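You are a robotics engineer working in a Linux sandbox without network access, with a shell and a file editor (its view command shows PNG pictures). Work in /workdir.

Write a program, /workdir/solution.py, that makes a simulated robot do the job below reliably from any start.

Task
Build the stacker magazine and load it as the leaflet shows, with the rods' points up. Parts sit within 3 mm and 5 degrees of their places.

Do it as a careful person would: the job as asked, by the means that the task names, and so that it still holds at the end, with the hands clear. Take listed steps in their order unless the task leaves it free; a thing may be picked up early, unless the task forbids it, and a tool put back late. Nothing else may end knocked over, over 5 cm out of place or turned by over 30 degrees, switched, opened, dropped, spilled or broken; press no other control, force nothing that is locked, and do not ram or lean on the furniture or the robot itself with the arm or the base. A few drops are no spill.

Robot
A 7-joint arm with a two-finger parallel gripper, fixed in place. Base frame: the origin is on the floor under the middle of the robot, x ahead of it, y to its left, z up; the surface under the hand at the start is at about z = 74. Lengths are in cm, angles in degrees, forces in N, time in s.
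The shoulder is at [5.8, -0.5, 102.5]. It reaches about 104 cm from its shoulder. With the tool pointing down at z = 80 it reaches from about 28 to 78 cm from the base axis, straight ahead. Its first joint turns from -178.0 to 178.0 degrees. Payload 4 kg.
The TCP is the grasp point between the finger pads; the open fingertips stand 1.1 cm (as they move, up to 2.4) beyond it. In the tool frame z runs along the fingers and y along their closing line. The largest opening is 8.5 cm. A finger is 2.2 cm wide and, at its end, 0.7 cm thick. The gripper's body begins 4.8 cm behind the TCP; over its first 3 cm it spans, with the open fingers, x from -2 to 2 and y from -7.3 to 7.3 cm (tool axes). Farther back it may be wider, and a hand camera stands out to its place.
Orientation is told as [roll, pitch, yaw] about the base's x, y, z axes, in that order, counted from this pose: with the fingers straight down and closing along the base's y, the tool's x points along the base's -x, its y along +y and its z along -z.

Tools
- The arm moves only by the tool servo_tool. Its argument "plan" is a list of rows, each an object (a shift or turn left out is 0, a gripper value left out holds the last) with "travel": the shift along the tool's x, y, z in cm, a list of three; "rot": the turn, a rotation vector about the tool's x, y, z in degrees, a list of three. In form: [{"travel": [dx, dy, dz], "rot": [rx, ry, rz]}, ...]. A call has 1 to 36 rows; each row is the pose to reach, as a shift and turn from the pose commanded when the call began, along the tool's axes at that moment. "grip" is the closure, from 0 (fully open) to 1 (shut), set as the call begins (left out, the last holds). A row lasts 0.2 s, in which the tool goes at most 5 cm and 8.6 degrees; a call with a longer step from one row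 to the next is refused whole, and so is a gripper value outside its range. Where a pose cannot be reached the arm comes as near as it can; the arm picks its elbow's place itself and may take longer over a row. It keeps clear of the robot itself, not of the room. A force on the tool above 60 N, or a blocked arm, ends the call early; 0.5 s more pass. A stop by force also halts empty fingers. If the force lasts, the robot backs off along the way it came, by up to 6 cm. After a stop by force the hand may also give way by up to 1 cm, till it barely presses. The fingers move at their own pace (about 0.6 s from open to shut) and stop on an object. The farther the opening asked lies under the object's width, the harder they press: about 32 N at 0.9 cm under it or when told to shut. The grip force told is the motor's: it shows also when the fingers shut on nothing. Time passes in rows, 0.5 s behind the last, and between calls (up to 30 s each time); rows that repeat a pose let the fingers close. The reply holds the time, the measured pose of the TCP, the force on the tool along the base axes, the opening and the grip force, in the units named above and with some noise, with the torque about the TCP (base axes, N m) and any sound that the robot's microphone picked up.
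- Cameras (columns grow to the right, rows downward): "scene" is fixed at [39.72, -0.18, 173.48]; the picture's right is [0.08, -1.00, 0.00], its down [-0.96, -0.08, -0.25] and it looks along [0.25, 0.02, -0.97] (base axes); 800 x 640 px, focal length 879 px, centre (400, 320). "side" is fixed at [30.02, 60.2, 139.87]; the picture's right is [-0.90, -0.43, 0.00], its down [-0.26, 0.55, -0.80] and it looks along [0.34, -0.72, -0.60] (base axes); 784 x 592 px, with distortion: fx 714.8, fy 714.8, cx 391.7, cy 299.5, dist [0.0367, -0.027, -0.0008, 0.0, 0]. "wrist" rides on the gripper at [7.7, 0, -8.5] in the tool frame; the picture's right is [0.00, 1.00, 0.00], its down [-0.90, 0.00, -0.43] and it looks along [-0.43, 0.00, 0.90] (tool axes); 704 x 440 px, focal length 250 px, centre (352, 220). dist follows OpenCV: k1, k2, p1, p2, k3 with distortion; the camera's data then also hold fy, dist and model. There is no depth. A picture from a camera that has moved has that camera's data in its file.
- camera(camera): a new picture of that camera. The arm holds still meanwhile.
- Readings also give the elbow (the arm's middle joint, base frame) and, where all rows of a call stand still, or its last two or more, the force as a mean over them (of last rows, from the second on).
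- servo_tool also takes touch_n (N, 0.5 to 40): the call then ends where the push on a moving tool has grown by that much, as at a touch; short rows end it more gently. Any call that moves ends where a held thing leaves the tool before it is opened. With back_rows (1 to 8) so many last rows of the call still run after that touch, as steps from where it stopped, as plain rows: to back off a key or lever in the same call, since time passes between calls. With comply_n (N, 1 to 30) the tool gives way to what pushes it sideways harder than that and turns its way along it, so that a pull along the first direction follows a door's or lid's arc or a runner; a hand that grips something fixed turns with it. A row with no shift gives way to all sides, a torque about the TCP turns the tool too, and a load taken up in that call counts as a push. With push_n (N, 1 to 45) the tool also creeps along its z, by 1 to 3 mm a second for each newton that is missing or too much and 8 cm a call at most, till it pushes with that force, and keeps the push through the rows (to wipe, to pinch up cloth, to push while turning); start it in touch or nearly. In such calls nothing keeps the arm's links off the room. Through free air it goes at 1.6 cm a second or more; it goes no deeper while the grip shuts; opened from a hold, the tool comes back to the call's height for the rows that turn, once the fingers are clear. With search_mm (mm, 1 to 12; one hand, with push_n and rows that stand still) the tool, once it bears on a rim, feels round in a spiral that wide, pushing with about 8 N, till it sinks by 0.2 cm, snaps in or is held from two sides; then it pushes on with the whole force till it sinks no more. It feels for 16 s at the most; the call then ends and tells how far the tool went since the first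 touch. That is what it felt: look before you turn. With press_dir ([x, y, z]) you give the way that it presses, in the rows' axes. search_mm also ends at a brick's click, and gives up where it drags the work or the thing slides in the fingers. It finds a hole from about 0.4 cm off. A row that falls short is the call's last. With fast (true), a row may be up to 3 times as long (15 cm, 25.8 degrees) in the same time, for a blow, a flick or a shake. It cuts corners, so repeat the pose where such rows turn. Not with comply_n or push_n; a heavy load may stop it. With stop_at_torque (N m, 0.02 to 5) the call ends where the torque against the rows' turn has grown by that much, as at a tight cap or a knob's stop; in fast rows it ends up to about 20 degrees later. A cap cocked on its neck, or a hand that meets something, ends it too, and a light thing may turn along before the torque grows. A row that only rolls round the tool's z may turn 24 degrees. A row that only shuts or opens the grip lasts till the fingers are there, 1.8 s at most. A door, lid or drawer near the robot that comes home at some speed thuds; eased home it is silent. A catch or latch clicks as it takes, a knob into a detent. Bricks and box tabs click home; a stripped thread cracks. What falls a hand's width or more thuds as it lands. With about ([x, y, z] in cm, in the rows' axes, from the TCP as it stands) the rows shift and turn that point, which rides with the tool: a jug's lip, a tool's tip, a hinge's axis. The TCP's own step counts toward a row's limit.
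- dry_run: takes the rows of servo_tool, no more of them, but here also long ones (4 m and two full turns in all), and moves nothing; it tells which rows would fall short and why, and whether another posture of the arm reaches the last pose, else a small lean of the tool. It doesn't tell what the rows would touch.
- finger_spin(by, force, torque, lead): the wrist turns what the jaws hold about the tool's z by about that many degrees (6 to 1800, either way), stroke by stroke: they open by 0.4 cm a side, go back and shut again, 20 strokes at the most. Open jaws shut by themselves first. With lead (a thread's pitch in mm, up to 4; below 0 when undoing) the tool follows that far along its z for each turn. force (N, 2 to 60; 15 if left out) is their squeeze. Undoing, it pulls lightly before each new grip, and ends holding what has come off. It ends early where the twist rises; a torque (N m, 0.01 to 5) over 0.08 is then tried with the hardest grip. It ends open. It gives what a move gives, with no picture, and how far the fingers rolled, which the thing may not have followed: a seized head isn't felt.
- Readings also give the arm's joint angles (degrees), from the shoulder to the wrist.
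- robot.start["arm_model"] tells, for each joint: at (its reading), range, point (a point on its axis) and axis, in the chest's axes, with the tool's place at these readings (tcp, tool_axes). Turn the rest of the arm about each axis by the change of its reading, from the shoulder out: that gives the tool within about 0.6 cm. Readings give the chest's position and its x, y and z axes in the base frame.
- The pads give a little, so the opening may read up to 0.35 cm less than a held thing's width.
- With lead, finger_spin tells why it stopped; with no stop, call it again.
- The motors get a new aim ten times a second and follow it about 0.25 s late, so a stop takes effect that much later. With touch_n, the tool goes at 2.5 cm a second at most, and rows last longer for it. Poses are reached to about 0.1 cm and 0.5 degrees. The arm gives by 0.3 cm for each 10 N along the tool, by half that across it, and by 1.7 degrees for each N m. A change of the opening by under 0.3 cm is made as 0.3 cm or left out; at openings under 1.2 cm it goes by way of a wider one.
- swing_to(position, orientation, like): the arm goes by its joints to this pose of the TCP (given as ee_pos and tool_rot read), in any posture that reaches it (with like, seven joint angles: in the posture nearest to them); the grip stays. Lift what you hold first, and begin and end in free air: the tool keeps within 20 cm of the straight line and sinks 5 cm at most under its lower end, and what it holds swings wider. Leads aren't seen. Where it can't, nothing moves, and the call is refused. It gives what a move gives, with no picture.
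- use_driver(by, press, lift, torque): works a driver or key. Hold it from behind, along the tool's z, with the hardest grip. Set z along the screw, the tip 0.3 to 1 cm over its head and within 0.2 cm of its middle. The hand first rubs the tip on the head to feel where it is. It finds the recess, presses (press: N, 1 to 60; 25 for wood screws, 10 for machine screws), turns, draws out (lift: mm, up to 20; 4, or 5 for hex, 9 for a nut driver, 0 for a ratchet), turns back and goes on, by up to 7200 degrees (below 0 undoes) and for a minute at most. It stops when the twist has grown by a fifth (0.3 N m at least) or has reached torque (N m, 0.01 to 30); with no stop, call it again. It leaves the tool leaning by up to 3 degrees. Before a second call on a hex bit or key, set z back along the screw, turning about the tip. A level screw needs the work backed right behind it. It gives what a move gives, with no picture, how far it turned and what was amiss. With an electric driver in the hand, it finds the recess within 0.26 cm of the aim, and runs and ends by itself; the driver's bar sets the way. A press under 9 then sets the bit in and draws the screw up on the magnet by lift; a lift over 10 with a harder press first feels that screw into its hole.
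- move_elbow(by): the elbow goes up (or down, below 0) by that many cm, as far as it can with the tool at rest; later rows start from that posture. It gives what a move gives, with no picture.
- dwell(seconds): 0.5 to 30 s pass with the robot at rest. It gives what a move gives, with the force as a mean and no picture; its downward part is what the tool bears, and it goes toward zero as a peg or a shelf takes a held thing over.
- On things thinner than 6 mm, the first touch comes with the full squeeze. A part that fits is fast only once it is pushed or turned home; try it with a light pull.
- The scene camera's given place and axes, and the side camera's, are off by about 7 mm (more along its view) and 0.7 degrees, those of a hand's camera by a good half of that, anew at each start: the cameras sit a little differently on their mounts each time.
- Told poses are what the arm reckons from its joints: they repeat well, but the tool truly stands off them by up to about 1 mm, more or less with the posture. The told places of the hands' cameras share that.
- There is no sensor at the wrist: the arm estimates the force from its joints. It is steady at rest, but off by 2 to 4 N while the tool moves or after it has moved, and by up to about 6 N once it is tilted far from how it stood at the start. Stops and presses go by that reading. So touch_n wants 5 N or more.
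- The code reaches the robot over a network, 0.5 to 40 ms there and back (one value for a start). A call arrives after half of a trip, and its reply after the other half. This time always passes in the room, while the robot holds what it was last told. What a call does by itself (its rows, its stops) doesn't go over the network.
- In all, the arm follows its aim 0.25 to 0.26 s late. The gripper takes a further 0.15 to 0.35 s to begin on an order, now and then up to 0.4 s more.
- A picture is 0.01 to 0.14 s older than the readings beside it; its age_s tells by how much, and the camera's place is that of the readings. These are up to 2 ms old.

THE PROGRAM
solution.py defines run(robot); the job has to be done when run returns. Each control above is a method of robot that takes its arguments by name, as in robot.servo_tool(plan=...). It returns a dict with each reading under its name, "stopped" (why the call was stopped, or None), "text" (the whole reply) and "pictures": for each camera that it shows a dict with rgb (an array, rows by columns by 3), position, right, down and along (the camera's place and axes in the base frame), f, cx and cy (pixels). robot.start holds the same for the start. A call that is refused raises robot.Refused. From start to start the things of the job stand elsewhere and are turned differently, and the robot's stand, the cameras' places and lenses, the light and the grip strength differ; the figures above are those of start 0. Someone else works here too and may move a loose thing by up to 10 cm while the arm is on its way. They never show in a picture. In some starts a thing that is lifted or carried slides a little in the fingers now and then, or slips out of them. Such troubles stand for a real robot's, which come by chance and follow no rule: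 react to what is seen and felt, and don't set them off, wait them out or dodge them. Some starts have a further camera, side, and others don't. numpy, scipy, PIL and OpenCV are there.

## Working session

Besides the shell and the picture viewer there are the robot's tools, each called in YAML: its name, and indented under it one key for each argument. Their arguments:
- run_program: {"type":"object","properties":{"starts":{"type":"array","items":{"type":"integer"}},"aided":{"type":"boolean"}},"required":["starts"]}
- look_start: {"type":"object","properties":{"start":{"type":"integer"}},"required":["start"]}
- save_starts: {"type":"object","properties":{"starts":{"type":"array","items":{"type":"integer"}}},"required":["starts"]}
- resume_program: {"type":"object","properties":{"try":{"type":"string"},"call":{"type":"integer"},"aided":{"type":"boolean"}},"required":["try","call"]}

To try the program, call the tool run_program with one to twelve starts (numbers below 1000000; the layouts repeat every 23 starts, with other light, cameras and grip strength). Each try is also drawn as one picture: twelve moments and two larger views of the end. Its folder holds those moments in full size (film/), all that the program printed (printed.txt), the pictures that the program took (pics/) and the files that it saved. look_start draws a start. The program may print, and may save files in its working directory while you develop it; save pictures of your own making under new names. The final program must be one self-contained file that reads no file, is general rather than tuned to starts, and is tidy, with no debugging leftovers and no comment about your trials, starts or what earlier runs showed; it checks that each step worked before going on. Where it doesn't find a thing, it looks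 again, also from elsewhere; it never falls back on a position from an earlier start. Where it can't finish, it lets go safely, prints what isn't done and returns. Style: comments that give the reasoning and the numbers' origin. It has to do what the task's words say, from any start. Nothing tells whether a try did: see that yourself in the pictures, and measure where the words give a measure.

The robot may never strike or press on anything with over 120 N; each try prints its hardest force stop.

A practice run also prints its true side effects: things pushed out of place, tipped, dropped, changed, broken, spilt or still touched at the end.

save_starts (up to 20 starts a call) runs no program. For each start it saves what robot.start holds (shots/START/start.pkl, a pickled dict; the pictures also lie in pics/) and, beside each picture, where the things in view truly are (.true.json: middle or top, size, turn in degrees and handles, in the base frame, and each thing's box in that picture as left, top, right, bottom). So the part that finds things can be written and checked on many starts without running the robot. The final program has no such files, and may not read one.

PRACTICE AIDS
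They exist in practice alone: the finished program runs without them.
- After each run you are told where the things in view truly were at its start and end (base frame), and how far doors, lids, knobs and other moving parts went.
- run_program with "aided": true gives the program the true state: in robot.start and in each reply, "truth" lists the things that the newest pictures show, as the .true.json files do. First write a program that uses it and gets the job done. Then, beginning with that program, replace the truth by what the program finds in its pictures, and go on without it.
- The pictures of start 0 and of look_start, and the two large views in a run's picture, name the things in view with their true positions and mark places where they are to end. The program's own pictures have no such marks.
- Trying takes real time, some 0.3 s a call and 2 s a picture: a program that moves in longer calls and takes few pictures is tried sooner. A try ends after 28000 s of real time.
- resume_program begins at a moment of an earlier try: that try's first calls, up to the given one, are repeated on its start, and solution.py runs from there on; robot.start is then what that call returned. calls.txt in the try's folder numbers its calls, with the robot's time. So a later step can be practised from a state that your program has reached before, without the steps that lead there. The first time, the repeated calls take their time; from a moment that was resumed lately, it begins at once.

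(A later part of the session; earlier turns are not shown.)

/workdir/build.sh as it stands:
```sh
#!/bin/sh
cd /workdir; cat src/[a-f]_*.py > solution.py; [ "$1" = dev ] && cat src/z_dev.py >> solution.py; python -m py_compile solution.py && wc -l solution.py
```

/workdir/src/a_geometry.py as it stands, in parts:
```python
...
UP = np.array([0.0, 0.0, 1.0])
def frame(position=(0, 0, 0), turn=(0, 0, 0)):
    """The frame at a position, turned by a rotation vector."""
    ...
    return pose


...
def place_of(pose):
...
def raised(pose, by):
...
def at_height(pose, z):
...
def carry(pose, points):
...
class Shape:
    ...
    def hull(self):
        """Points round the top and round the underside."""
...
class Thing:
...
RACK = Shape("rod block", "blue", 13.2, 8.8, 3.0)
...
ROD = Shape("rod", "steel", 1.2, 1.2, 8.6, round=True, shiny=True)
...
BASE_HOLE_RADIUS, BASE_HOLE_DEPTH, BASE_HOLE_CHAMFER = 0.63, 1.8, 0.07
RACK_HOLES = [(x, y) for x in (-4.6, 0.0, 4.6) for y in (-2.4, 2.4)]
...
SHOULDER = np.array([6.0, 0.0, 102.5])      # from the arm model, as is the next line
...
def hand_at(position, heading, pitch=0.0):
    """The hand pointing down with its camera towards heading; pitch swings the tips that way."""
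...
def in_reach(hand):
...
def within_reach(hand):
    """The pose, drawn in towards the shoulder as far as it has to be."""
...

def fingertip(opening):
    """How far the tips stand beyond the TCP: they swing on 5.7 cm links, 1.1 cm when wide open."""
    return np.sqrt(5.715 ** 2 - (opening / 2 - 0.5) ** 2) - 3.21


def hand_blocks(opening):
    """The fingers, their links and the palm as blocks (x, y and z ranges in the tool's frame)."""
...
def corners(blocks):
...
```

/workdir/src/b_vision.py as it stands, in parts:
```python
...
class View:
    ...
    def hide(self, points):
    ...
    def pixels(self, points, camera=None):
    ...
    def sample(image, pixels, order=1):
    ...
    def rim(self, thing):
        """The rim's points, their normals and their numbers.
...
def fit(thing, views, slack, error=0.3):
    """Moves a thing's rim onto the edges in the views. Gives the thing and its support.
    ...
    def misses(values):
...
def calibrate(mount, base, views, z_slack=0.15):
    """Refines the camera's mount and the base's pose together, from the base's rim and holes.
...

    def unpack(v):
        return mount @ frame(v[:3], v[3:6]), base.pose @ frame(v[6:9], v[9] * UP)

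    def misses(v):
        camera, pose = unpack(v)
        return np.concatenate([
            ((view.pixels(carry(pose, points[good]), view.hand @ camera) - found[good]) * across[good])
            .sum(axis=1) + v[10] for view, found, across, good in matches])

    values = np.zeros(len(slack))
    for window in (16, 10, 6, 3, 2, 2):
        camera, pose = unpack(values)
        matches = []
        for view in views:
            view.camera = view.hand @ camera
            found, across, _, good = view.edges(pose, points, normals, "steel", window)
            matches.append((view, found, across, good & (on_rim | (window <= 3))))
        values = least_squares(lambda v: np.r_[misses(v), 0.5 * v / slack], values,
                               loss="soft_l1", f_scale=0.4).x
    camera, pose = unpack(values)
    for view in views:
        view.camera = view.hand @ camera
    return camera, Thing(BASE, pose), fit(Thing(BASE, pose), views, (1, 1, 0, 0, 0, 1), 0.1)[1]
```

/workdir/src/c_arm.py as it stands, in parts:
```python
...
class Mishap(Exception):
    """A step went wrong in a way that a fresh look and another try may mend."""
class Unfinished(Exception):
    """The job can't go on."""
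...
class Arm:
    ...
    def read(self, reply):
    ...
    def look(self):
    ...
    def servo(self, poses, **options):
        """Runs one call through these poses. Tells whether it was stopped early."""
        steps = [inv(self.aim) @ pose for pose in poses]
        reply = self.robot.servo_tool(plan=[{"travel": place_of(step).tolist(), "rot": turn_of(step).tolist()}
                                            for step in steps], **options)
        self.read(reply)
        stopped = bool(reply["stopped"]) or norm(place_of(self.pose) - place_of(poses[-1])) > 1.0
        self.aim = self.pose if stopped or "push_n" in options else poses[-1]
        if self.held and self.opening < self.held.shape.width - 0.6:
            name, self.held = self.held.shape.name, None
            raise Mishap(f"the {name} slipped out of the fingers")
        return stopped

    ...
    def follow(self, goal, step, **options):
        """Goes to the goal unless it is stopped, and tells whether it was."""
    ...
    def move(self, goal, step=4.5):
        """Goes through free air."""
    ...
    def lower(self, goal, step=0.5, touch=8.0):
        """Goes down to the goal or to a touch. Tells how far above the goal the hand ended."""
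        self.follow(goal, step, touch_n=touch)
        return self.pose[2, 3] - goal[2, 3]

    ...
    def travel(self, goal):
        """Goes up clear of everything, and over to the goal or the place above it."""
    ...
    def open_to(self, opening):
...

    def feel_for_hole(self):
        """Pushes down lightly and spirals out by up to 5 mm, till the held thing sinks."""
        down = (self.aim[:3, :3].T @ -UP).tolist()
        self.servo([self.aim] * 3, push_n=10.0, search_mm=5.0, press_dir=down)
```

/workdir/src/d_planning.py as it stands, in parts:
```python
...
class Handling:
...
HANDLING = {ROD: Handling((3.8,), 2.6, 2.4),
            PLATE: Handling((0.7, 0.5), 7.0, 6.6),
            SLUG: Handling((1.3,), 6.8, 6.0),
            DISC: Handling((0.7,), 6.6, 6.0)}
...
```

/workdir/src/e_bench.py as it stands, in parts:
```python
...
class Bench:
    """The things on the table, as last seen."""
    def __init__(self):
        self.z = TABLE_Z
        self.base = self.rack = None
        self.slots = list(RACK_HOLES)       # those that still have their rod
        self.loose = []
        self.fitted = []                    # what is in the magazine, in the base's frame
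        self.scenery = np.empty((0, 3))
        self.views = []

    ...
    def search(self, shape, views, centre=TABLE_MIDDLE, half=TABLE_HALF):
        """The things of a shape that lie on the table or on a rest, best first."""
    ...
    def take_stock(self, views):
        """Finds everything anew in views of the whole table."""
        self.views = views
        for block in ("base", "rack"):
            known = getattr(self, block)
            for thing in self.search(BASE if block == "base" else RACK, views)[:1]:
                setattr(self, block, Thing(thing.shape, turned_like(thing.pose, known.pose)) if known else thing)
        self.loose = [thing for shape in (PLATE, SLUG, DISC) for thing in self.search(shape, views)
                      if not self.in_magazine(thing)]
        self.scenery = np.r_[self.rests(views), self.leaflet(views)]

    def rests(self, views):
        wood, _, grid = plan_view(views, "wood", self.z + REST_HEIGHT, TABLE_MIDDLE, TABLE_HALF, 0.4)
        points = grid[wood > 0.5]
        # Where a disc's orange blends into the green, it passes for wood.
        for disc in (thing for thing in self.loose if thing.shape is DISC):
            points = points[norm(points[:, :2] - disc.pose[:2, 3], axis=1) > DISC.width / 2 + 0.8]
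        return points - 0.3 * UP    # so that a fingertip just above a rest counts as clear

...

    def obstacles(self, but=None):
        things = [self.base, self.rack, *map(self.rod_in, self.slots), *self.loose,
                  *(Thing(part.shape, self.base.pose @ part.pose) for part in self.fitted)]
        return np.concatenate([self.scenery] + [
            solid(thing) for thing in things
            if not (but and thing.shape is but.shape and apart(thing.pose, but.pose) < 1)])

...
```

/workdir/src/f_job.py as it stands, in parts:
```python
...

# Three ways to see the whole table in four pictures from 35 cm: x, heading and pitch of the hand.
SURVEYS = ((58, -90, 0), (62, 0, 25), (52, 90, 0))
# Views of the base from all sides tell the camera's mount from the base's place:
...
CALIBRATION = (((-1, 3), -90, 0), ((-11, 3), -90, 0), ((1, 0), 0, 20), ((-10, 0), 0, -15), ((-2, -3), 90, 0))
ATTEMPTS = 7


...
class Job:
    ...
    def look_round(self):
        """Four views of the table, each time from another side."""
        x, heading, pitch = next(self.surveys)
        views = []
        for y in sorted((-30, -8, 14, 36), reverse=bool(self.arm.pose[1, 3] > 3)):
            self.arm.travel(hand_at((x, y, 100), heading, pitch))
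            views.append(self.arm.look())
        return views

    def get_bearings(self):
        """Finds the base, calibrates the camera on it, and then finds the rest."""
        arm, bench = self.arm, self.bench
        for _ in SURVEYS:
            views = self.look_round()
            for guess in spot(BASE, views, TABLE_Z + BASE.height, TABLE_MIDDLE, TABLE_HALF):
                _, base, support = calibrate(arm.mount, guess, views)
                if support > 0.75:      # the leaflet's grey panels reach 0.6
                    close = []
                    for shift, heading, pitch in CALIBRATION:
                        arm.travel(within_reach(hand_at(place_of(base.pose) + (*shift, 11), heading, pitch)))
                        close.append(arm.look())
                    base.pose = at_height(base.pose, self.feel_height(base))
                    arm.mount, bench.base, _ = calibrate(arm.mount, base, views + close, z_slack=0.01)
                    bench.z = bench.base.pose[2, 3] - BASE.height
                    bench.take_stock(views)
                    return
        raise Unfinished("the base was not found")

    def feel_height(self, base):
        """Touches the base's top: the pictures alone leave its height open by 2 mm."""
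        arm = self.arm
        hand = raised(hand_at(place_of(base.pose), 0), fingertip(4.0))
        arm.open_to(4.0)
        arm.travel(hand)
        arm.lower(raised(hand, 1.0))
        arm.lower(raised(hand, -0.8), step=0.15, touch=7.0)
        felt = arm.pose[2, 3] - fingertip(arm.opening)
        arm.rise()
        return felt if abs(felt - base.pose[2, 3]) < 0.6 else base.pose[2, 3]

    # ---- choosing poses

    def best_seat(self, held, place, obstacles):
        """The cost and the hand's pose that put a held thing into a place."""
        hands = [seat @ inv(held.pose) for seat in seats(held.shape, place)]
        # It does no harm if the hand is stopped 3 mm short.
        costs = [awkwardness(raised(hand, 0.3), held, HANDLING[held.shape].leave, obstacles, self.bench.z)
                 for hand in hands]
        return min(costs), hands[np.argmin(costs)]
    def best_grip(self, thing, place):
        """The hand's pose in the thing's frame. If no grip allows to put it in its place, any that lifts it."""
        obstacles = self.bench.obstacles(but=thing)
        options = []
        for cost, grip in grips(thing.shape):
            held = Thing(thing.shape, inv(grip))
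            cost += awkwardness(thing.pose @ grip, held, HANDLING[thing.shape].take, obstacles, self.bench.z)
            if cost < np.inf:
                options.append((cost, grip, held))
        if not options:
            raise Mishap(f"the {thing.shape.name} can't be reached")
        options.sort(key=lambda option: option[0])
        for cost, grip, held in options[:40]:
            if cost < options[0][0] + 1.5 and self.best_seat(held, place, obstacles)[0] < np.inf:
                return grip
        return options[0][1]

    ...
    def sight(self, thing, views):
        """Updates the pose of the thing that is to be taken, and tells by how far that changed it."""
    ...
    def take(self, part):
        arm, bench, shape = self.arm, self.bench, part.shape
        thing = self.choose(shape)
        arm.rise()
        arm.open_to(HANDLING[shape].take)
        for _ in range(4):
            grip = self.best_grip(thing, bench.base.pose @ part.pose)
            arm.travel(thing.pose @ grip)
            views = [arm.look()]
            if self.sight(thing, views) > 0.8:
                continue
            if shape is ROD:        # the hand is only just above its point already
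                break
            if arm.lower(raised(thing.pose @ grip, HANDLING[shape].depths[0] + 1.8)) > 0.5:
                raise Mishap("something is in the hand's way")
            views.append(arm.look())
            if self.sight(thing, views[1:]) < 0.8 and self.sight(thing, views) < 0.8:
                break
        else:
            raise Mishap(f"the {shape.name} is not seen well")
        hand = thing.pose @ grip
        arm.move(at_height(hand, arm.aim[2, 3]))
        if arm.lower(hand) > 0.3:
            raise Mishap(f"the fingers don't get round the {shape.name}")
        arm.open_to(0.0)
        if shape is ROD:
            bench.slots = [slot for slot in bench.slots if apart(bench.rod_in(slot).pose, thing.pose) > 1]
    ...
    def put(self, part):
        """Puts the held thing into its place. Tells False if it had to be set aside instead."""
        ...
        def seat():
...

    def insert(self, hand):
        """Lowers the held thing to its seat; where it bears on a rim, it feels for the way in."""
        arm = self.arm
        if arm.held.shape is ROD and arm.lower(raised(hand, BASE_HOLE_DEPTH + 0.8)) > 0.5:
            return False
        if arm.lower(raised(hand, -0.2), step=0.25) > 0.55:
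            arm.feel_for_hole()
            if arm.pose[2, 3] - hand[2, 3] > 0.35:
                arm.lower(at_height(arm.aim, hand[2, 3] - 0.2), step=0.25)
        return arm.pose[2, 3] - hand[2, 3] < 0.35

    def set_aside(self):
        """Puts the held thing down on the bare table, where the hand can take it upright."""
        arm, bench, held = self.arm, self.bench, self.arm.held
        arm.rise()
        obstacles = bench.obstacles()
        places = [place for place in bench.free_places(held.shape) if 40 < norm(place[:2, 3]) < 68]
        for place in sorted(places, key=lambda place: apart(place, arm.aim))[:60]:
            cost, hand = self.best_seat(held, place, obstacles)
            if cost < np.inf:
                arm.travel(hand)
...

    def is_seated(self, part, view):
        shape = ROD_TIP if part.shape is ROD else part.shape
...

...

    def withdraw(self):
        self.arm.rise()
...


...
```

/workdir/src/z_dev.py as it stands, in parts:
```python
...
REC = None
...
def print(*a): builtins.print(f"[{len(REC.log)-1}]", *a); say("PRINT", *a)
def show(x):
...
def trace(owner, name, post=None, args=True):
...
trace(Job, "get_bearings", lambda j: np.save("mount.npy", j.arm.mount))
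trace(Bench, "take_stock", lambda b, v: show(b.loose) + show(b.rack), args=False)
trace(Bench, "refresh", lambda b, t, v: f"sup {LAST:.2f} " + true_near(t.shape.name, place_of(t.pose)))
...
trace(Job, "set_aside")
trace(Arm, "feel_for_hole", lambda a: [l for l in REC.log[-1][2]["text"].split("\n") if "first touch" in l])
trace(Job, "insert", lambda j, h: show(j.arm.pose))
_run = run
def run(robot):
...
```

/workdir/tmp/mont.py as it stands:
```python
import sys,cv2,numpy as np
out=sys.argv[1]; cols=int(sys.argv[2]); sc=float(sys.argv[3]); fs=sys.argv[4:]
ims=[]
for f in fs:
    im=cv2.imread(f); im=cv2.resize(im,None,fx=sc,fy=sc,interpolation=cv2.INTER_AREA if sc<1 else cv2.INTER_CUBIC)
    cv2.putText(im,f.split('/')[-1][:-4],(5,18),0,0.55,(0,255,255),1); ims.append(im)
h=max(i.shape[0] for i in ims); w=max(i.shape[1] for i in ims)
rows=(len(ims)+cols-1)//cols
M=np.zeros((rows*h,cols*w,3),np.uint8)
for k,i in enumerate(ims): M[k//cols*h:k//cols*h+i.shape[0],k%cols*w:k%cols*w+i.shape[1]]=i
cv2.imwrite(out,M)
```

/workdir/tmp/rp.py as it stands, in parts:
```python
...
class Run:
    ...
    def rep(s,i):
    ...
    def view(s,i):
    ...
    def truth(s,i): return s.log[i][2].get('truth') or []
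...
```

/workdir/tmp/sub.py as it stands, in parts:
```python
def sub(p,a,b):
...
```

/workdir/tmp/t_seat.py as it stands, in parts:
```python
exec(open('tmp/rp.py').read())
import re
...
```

```bash
cd /workdir && for s in 2 5 13; do grep -E "dropped|PRINT|guide|STOP" runs/011_start$s/log.txt | cut -c1-150; done; ls runs/011_start13/pics/*wrist.png | tail -12 | xargs -n1 basename | tr '\n' ' '; python tmp/mont.py tmp/a.png 3 0.85 $(ls runs/011_start13/pics/*wrist.png | tail -9 | head -6) $(ls runs/011_start5/pics/*wrist.png | tail -3)
```

```text
[ 34   61] dropped rod [54.12 28.21 86.36] , 64.7, -8.3]|elbow: [28.0, 17.31, 133.89]|joints allow a turn about the tool's z of: [190.0, -230.0]|chest
[ 44   75] dropped rod [58.19 25.65 91.78] 8]|elbow: [29.91, 14.7, 133.9]|joints allow a turn about the tool's z of: [210.0, -190.0]|chest position: [
[ 55   90] dropped rod [56.52 28.21 91.83] .1]|elbow: [28.1, 9.9, 136.92]|joints allow a turn about the tool's z of: [210.0, -230.0]|chest position: [
[ 66  106] dropped rod [58.66 25.98 91.81] ]|elbow: [25.69, 10.08, 138.2]|joints allow a turn about the tool's z of: [220.0, -230.0]|chest position: [
[ 77  125] dropped rod [57.95 31.66 91.84] .4, 61.7, 6.6]|elbow: [26.48, 9.99, 137.8]|joints allow a turn about the tool's z of: [220.0, -230.0]|chest
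[ 88  141] dropped rod [57.11 17.1  91.76] 1, 58.5, 5.3]|elbow: [25.71, 6.59, 139.12]|joints allow a turn about the tool's z of: [220.0, -240.0]|chest
[101  160] dropped slug [44.43 -4.72 87.41] : [27.59, 8.39, 137.59]|joints allow a turn about the tool's z of: [230.0, -230.0]|chest position: [0.0, -
[114  180] dropped spacer disc [61.4  -2.19 86.74]  10.7]|elbow: [29.1, 10.01, 136.21]|joints allow a turn about the tool's z of: [220.0, -220.0]|ches
[ 34   58] dropped rod [46.86 30.51 86.35] 59.0, 7.4]|elbow: [23.93, 16.7, 136.71]|joints allow a turn about the tool's z of: [220.0, -220.0]|chest po
[ 44   71] dropped rod [47.48 35.01 91.79]  70.2, 3.3]|elbow: [23.3, 17.92, 136.4]|joints allow a turn about the tool's z of: [210.0, -210.0]|chest po
[ 55   86] dropped rod [52.96 26.19 91.81] 6.4, 12.4]|elbow: [30.01, 9.79, 135.61]|joints allow a turn about the tool's z of: [220.0, -210.0]|chest po
[ 65  103] dropped rod [52.22 34.37 91.77] .0]|elbow: [28.61, 12.6, 135.59]|joints allow a turn about the tool's z of: [220.0, -210.0]|chest position:
[ 76  119] dropped rod [52.21 26.91 91.8 ] elbow: [29.42, 8.79, 136.3]|joints allow a turn about the tool's z of: [220.0, -210.0]|chest position: [0.0
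[ 87  136] dropped rod [53.47 34.65 91.77]  12.6, 136.08]|joints allow a turn about the tool's z of: [210.0, -220.0]|chest position: [0.02, -0.01, 102
[100  157] dropped slug [48.6  -3.94 87.48]  [30.8, 10.11, 134.9]|joints allow a turn about the tool's z of: [220.0, -220.0]|chest position: [0.02, -0
[113  177] dropped spacer disc [64.   -5.26 86.76] lbow: [33.49, 8.99, 132.98]|joints allow a turn about the tool's z of: [210.0, -220.0]|chest positi
[121  184] {'name': 'guide rod', 'centre': [52.6, 25.3, 74.6], 'size': [1.2, 1.2, 8.6], 'yaw': 149.0, 'tilt': 90, 'foot_top_z': [73.8, 75.4]}
[123  187] {'name': 'guide rod', 'centre': [47.5, 35.1, 78.9], 'size': [1.2, 1.2, 8.6], 'yaw': -88.0, 'tilt': 0, 'foot_top_z': [74.6, 83.2]}
[125  189] {'name': 'guide rod', 'centre': [46.9, 30.5, 78.9], 'size': [1.2, 1.2, 8.6], 'yaw': -98.0, 'tilt': 0, 'foot_top_z': [74.6, 83.2]}
[127  191] {'name': 'guide rod', 'centre': [59.7, 24.3, 74.6], 'size': [1.2, 1.2, 8.6], 'yaw': -93.0, 'tilt': 90, 'foot_top_z': [73.8, 75.5]}
[129  194] {'name': 'guide rod', 'centre': [49.6, 24.1, 74.6], 'size': [1.2, 1.2, 8.6], 'yaw': 140.0, 'tilt': 90, 'foot_top_z': [73.8, 75.4]}
[131  195] {'name': 'guide rod', 'centre': [59.7, 11.9, 77.2], 'size': [1.2, 1.2, 8.6], 'yaw': -156.0, 'tilt': 90, 'foot_top_z': [76.4, 78.0]}
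[ 34   57] dropped rod [55.17 30.45 86.3 ] .5, -11.5]|elbow: [27.6, 20.91, 132.01]|joints allow a turn about the tool's z of: [190.0, -230.0]|chest po
[ 44   70] dropped rod [58.92 27.43 91.77] 77.9, 3.9]|elbow: [29.71, 17.59, 132.4]|joints allow a turn about the tool's z of: [200.0, -190.0]|chest po
[ 55   86] dropped rod [59.39 21.57 91.84] , 68.5, 9.8]|elbow: [32.09, 9.1, 134.3]|joints allow a turn about the tool's z of: [210.0, -220.0]|chest po
[ 66  102] dropped rod [59.73 23.16 91.82] lbow: [28.91, 12.82, 135.4]|joints allow a turn about the tool's z of: [220.0, -220.0]|chest position: [0.0
[ 77  117] dropped rod [59.49 25.84 91.79] 65.0, 17.5]|elbow: [28.99, 10.3, 136.1]|joints allow a turn about the tool's z of: [220.0, -210.0]|chest po
[ 88  134] dropped rod [62.67 26.13 91.75] elbow: [30.0, 10.9, 135.28]|joints allow a turn about the tool's z of: [210.0, -220.0]|chest position: [0.0
[101  154] dropped slug [44.44 -2.86 87.32] lbow: [30.1, 11.01, 135.21]|joints allow a turn about the tool's z of: [220.0, -220.0]|chest position: [0.
[114  175] dropped spacer disc [60.99  3.21 86.75] 0.8, 15.6]|elbow: [32.09, 12.41, 133.1]|joints allow a turn about the tool's z of: [220.0, -210.0]|
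[122  181] {'name': 'guide rod', 'centre': [59.8, 14.7, 77.2], 'size': [1.2, 1.2, 8.6], 'yaw': 14.0, 'tilt': 90, 'foot_top_z': [76.5, 77.9]}
[124  185] {'name': 'guide rod', 'centre': [64.4, 2.2, 77.2], 'size': [1.2, 1.2, 8.6], 'yaw': 9.0, 'tilt': 91, 'foot_top_z': [76.3, 78.0]}
[126  188] {'name': 'guide rod', 'centre': [55.3, 30.4, 78.9], 'size': [1.2, 1.2, 8.6], 'yaw': -131.0, 'tilt': 0, 'foot_top_z': [74.6, 83.2]}
[128  190] {'name': 'guide rod', 'centre': [47.8, 19.0, 74.6], 'size': [1.2, 1.2, 8.6], 'yaw': 15.0, 'tilt': 90, 'foot_top_z': [74.0, 75.2]}
[130  191] {'name': 'guide rod', 'centre': [46.4, 15.1, 74.6], 'size': [1.2, 1.2, 8.6], 'yaw': 61.0, 'tilt': 90, 'foot_top_z': [73.9, 75.3]}
[132  193] {'name': 'guide rod', 'centre': [59.0, 27.4, 78.9], 'size': [1.2, 1.2, 8.6], 'yaw': -102.0, 'tilt': 0, 'foot_top_z': [74.6, 83.2]}
126_wrist.png 128_wrist.png 140_wrist.png 142_wrist.png 144_wrist.png 146_wrist.png 149_wrist.png 151_wrist.png 153_wrist.png 155_wrist.png 157_wrist.png 159_wrist.png 
```

View /workdir/tmp/a.png

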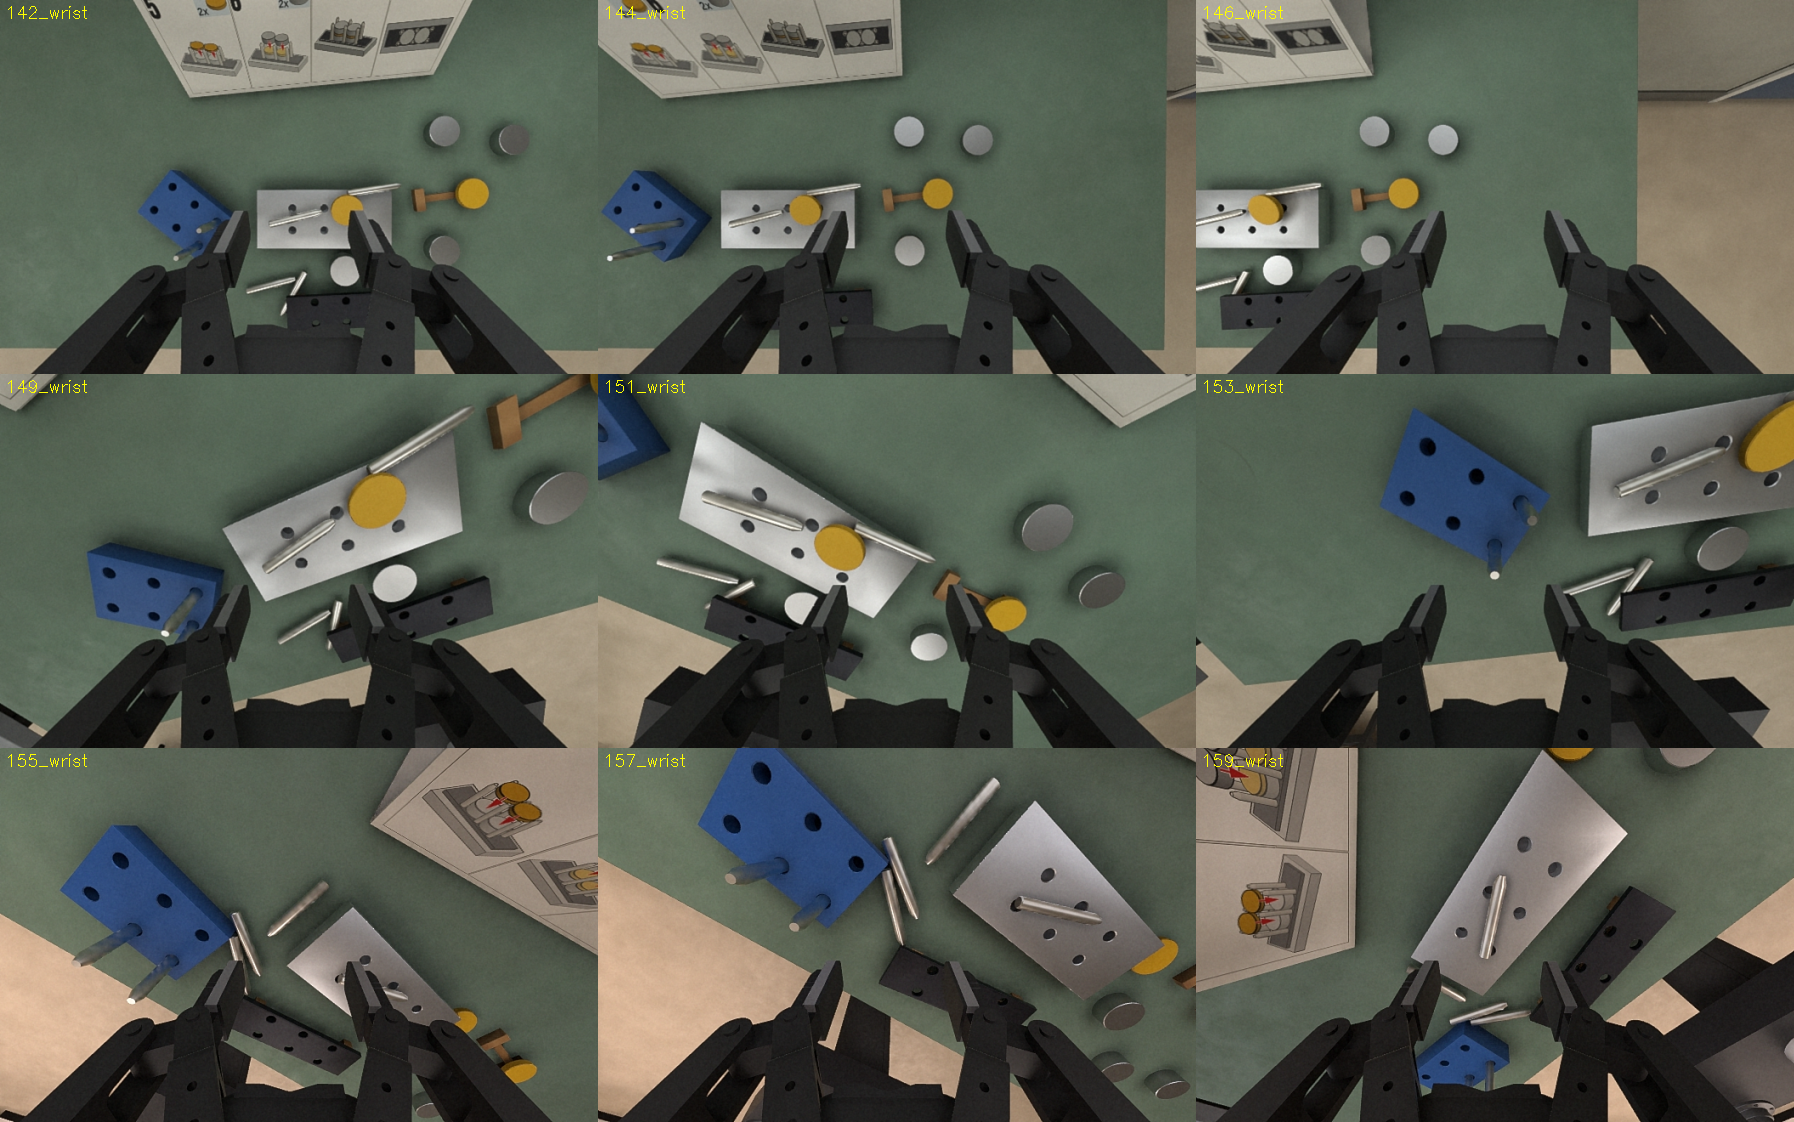

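```bash
cd /workdir && cat > tmp/t_slot.py <<'E'
exec(open('tmp/rp.py').read())
import re
E_,O_=[],[]
for name in sys.argv[1:]:
    R=Run(name)
    sv=[i for i in R.shots if abs(R.rep(i)['ee_pos'][2]-100)<.3]
    groups=[sv[k:k+4] for k in range(0,len(sv),4)]
    if len(groups)>4: groups=groups[:3]+groups[-1:]
    for g in groups:
        V=[R.view(i) for i in g]; b=Bench(); r=b.search(RACK,V)
        if not r: print(name,g,'no rack'); continue
        r=r[0]; T=[t for i in g for t in R.truth(i) if t['name']=='guide rod' and t['tilt']<20]
        out=[]
        for x,y in RACK_HOLES:
            c=carry(r.pose,(x,y,0)); occ=any(norm(np.array(t['centre'][:2])-c[:2])<1 for t in T)
            ring=np.array([(np.cos(a),np.sin(a),0) for a in np.arange(0,6.28,.52)])
            vals=[]
            for v in V:
                pi,po=v.pixels(c+.3*ring),v.pixels(c+1.2*ring)
                if v.sample(v.clear,po).min()<.99: continue
                B=v.smooth[...,2]; vals.append(np.median(v.sample(B,pi))/np.median(v.sample(B,po)))
            m=min(vals) if vals else np.nan; (O_ if occ else E_).append(m); out.append(f"{'O' if occ else 'e'}{m:.2f}")
        print(name,g[0],' '.join(out))
print('empty',np.nanmax(E_),'occ',np.nanmin(O_))
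E
python tmp/t_slot.py 010_start1 010_start3 010_start10 010_start11 010_start15 010_start21 011_start2 011_start5 011_start13; python - <<'E'
import pickle
s=pickle.load(open('/workdir/shots/0/start.pkl','rb'))
for j in s['arm_model']['joints'] if 'joints' in s['arm_model'] else s['arm_model'].items(): print(j)
E
```

```text
010_start1 2 O0.68 O0.71 O0.68 O0.85 O0.63 O0.61
010_start1 142 e0.10 e0.08 e0.14 e0.09 e0.25 e0.21
010_start1 152 e0.19 e0.22 e0.24 e0.21 e0.20 e0.21
010_start1 482 e0.24 e0.22 e0.20 e0.22 e0.20 e0.20
010_start3 2 O0.73 O0.70 O0.73 O0.69 O0.60 O0.65
010_start3 107 e0.27 O0.67 e0.27 e0.21 e0.25 e0.18
010_start3 143 e0.28 e0.25 e0.21 e0.24 e0.19 e0.23
010_start3 190 e0.31 e0.26 e0.28 e0.24 e0.28 e0.21
010_start10 2 O0.68 O0.71 O0.65 O0.71 O0.62 O0.63
010_start10 34 O0.72 O0.74 O0.73 O0.71 O0.72 O0.71
010_start10 67 O0.69 O0.70 e0.18 O0.69 O0.67 O0.65
010_start10 [183, 185, 187] no rack
010_start11 3 O0.69 O0.71 O0.73 O0.70 O0.66 O0.67
010_start11 157 e0.30 e0.21 enan e0.21 enan e0.18
010_start11 201 e0.15 e0.06 e0.18 e0.17 e0.19 e0.17
010_start11 421 e0.30 e0.21 enan e0.19 enan e0.18
010_start15 3 O0.62 O0.63 O0.68 O0.63 O0.62 O0.63
010_start15 83 e0.29 O0.75 e0.25 O0.72 e0.24 O0.67
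010_start15 124 e0.25 e0.27 e0.06 O0.73 e0.07 e0.17
010_start15 180 e0.14 e0.20 e0.06 O0.70 e0.08 e0.22
010_start21 2 O0.66 O0.67 O0.69 O0.67 O0.65 O0.62
010_start21 123 enan e0.28 e0.21 e0.27 e0.28 e0.26
010_start21 132 e0.09 e0.12 e0.08 e0.08 e0.11 e0.17
010_start21 198 enan e0.25 e0.18 e0.26 e0.29 e0.22
011_start2 3 O0.62 O0.62 O0.67 O0.64 O0.63 O0.63
011_start2 116 e0.13 e0.12 e0.25 e0.20 e0.64 e0.61
011_start5 3 O0.69 O0.65 O0.68 O0.69 O0.64 O0.65
011_start5 115 e0.34 e0.29 O0.73 e0.17 O0.72 e0.30
011_start13 3 O0.63 O0.65 O0.67 O0.68 O0.67 O0.69
011_start13 116 e0.09 e0.06 e0.14 e0.11 O0.59 O0.68
empty 0.6362525224685669 occ 0.5935939
('at', [-16.85, 26.69, 29.94, 71.85, -12.89, 84.89, -134.66])
('range', [[-175.0, 175.0], [-126.0, 126.0], [-175.0, 175.0], [2.0, 145.0], [-175.0, 175.0], [-117.0, 117.0], [-175.0, 175.0]])
('point', [[6.0, 0.0, -12.84], [5.84, -0.51, 0.0], [14.7, -3.86, 18.8], [24.18, -6.15, 37.45], [39.21, -20.46, 35.4], [46.65, -27.94, 34.43], [46.61, -27.93, 17.68]])
('axis', [[0.0, 0.0, 1.0], [0.2898, 0.9571, 0.0], [-0.4299, 0.1302, -0.8935], [0.6779, 0.7001, -0.2242], [-0.7006, 0.7077, 0.0915], [0.7105, 0.7037, -0.0021], [0.0032, -0.0002, 1.0]])
('slides', [False, False, False, False, False, False, False])
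('tcp', [46.56, -27.92, 3.48])
('tool_axes', [[-1.0, -0.001, 0.0032], [-0.001, 1.0, 0.0002], [-0.0032, 0.0002, -1.0]])
```

```bash
cd /workdir && cat > tmp/e1.py <<'E'
exec(open('/workdir/tmp/sub.py').read())
# calibrate: unknowns scaled by their slack, so that 0 holds one exactly
sub('b_vision.py','''    def unpack(v):
        return mount @ frame(v[:3], v[3:6]), base.pose @ frame(v[6:9], v[9] * UP)
''','''    def unpack(v):
        v = v * slack
        return mount @ frame(v[:3], v[3:6]), base.pose @ frame(v[6:9], v[9] * UP)
''')
sub('b_vision.py',".sum(axis=1) + v[10] for",".sum(axis=1) + v[10] * slack[10] for")
sub('b_vision.py',"np.r_[misses(v), 0.5 * v / slack], values,\n                               loss","np.r_[misses(v), 0.5 * v], values, loss")
sub('c_arm.py','''stopped or "push_n" in options else''','''stopped else''')
sub('c_arm.py','''        self.follow(goal, step, touch_n=touch)
''','''        if self.follow(goal, step, touch_n=touch):
            self.aim = at_height(goal, self.pose[2, 3])
''')
s=open('src/c_arm.py').read(); open('src/c_arm.py','w').write(s[:s.index('\n    def feel_for_hole')])
sub('d_planning.py',"Handling((0.7, 0.5), 7.0","Handling((0.7, 0.5, 0.35), 7.0")
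sub('e_bench.py',"        self.slots = list(RACK_HOLES)       # those that still have their rod","        self.slots = []                     # the rod block's holes that have a rod")
sub('e_bench.py','''        self.loose = [thing for shape''','''        self.slots = [slot for slot in RACK_HOLES if self.rack and not any(self.is_empty(slot, view) for view in views)]
        self.loose = [thing for shape''')
sub('e_bench.py','''    def rests(self, views):''','''    def is_empty(self, slot, view):
        """An empty hole is at most a third as bright as the block round it, a rod's foot two thirds."""
        hole, around = (view.pixels(carry(self.rack.pose, radius * ROD.rim()[1] + (*slot, 0))) for radius in (0.3, 1.2))
        blue = view.smooth[..., 2]
        return (view.sample(view.clear, around).min() > 0.99
                and np.median(view.sample(blue, hole)) < 0.46 * np.median(view.sample(blue, around)))

    def rests(self, views):''')
sub('e_bench.py','''    def obstacles(self, but=None):
        things = [self.base, self.rack, *map(self.rod_in, self.slots), *self.loose,
                  *(Thing(part.shape, self.base.pose @ part.pose) for part in self.fitted)]
''','''    def in_place(self, part):
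        return Thing(part.shape, self.base.pose @ part.pose)

    def obstacles(self, but=None):
        things = [self.base, self.rack, *map(self.rod_in, self.slots), *self.loose, *map(self.in_place, self.fitted)]
''')
sub('f_job.py','''# Three ways to see the whole table in four pictures from 35 cm: x, heading and pitch of the hand.
SURVEYS = ((58, -90, 0), (62, 0, 25), (52, 90, 0))''','''# Three ways to see the whole table in four pictures from 35 cm: the hand's x, first y and heading.
SURVEYS = ((58, -30, -90), (55, -36, 90), (48, -22, -90))''')
sub('f_job.py','''        x, heading, pitch = next(self.surveys)
        views = []
        for y in sorted((-30, -8, 14, 36), reverse=bool(self.arm.pose[1, 3] > 3)):
            self.arm.travel(hand_at((x, y, 100), heading, pitch))''','''        x, first, heading = next(self.surveys)
        views = []
        for y in sorted(first + 22 * np.arange(4), reverse=bool(self.arm.pose[1, 3] > 3)):
            self.arm.travel(hand_at((x, y, 100), heading))''')
sub('f_job.py','''                    base.pose = at_height(base.pose, self.feel_height(base))
                    arm.mount, bench.base, _ = calibrate(arm.mount, base, views + close, z_slack=0.01)''','''                    # The pictures alone leave the height open by 2 mm.
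                    felt = self.feel_height(place_of(base.pose))
                    if abs(felt - base.pose[2, 3]) < 0.6:
                        base.pose = at_height(base.pose, felt)
                    arm.mount, bench.base, _ = calibrate(arm.mount, base, views + close, z_slack=0.0)''')
s=open('src/f_job.py').read()
a=s.index('    def feel_height'); b=s.index('    # ---- choosing poses')
s=s[:a]+'''    def feel_height(self, point):
        """Touches a top at about this point with the shut fingers, and tells how high it is."""
        arm = self.arm
        hand = hand_over(point) @ frame((0.6, 0, -fingertip(0.0)))      # a pitched hand touches with this corner
        arm.travel(raised(hand, 3.0))
        arm.open_to(0.0)
        if arm.lower(raised(hand, 0.7)) < 0.3:
            arm.lower(raised(hand, -0.8), step=0.15, touch=7.0)
        felt = carry(arm.pose, corners(hand_blocks(0.0)))[:, 2].min()
        arm.move(raised(hand, 3.0))
        return felt

'''+s[b:]
a=s.index('    def insert'); b=s.index('    def set_aside')
s=s[:a]+'''    def insert(self, hand):
        """Lowers the held thing to its seat. A rod that bears on the base probes round for its hole."""
        arm = self.arm
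        is_rod = arm.held.shape is ROD
        if is_rod and arm.lower(raised(hand, BASE_HOLE_DEPTH + 0.6)) > 0.5:
            return False
        for shift in PROBES if is_rod else PROBES[:1]:
            goal = frame((*shift, -0.2)) @ hand
            if any(shift):
                arm.move(raised(arm.aim, 0.4))
                arm.move(at_height(goal, arm.aim[2, 3]))
            # A touch on a chamfer or on a rod's point passes; so go on as long as the thing sinks.
            before, gap = np.inf, arm.lower(goal, step=0.25)
            while 0.55 < gap < before - 0.15:
                before, gap = gap, arm.lower(goal, step=0.2)
            if gap <= 0.55:
                return True
        return False

'''+s[b:]
a=s.index('    def is_seated'); b=s.index('    def withdraw')
s=s[:a]+'''    def is_seated(self, part):
        """Feels for a rod's point, which mirrors too much to be seen for sure; looks for the other parts."""
        arm, bench = self.arm, self.bench
        place = bench.in_place(part).pose
        if part.shape is ROD:
            return abs(self.feel_height(place_of(place)) - place[2, 3]) < 0.5
        for lookout in (arm.aim, *(hand_over(place_of(place) + 9 * UP, heading) for heading in (-90, 90))):
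            arm.travel(lookout)
            view = arm.look()
            for rod in (bench.in_place(rod) for rod in bench.fitted if rod.shape is ROD):
                view.hide(np.maximum(carry(rod.pose, ROD.hull()), (-np.inf, -np.inf, place[2, 3])))
            found, support = fit(Thing(part.shape, place), [view], (0.3, 0.3, 0.5, 0, 0, 0), 0.25)
            if support > 0.45 and norm(place_of(found.pose) - place_of(place)) < 0.5:
                return True
        return False

    # ---- the steps

    def add(self, part):
        """Fetches a part and fits it; after a mishap it looks round and tries again."""
        arm, bench = self.arm, self.bench
        for _ in range(ATTEMPTS):
            taken = False
            try:
                self.take(part)
                taken = True
                if not self.put(part):
                    continue
                if self.is_seated(part):
                    return
                raise Mishap(f"the {part.shape.name} is not found in its place")
            except Mishap as mishap:
                print(f"{mishap}; looking again")
            if arm.held:
                taken = False
                self.set_aside()
            arm.open_to(HANDLING[part.shape].take)
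            bench.take_stock(self.look_round())
            if taken and self.is_seated(part):      # it may have fallen into its place
                return
        raise Unfinished(f"a {part.shape.name} could not be fitted")

'''+s[b:]
s=s.replace('''ATTEMPTS = 7
''','''# A hole's chamfer takes a rod from 1 mm off, so these shifts cover 3 mm all round.
PROBES = [(0, 0)] + [(radius * np.cos(angle), radius * np.sin(angle)) for radius, places in ((0.14, 6), (0.28, 12))
                     for angle in np.linspace(0, 2 * np.pi, places, endpoint=False)]
ATTEMPTS = 7
''')
s=s.replace('''            raise Mishap(f"the {thing.shape.name} can't be reached")
''','''            return None
''')
s=s.replace('''            arm.travel(thing.pose @ grip)
            views = [arm.look()]
            if self.sight(thing, views) > 0.8:
''','''            arm.travel(hand_over(place_of(thing.pose)) if grip is None else thing.pose @ grip)
            views = [arm.look()]
            if self.sight(thing, views) > 0.8 or grip is None:
''')
s=s.replace('''is not seen well")''','''is not seen well or can't be reached")''')
open('src/f_job.py','w').write(s)
sub('a_geometry.py','''def fingertip(opening):''','''def hand_over(point, heading=None):
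    """The hand at a point, heading outwards unless told otherwise, and as upright as its reach allows."""
    outwards = np.degrees(np.arctan2(point[1], point[0] - SHOULDER[0]))
    hands = [hand_at(point, outwards if heading is None else heading, pitch) for pitch in range(0, 50, 10)]
    return next((hand for hand in hands if in_reach(at_height(hand, max(point[2], 90)))), within_reach(hands[0]))


def fingertip(opening):''')
sub('z_dev.py','''trace(Arm, "feel_for_hole", lambda a: [l for l in REC.log[-1][2]["text"].split("\\n") if "first touch" in l])\n''','')
sub('z_dev.py','''lambda b, v: show(b.loose) + show(b.rack)''','''lambda b, v: str(len(b.slots)) + " slots " + show(b.loose) + show(b.rack)''')
E
python tmp/e1.py && ./build.sh dev && sed -n '/def calibrate/,$p' src/b_vision.py | tail -22
```

```text
1175 solution.py
        return mount @ frame(v[:3], v[3:6]), base.pose @ frame(v[6:9], v[9] * UP)

    def misses(v):
        camera, pose = unpack(v)
        return np.concatenate([
            ((view.pixels(carry(pose, points[good]), view.hand @ camera) - found[good]) * across[good])
            .sum(axis=1) + v[10] * slack[10] for view, found, across, good in matches])

    values = np.zeros(len(slack))
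    for window in (16, 10, 6, 3, 2, 2):
        camera, pose = unpack(values)
        matches = []
        for view in views:
            view.camera = view.hand @ camera
            found, across, _, good = view.edges(pose, points, normals, "steel", window)
            matches.append((view, found, across, good & (on_rim | (window <= 3))))
        values = least_squares(lambda v: np.r_[misses(v), 0.5 * v], values, loss="soft_l1", f_scale=0.4).x
    camera, pose = unpack(values)
    for view in views:
        view.camera = view.hand @ camera
    return camera, Thing(BASE, pose), fit(Thing(BASE, pose), views, (1, 1, 0, 0, 0, 1), 0.1)[1]
```

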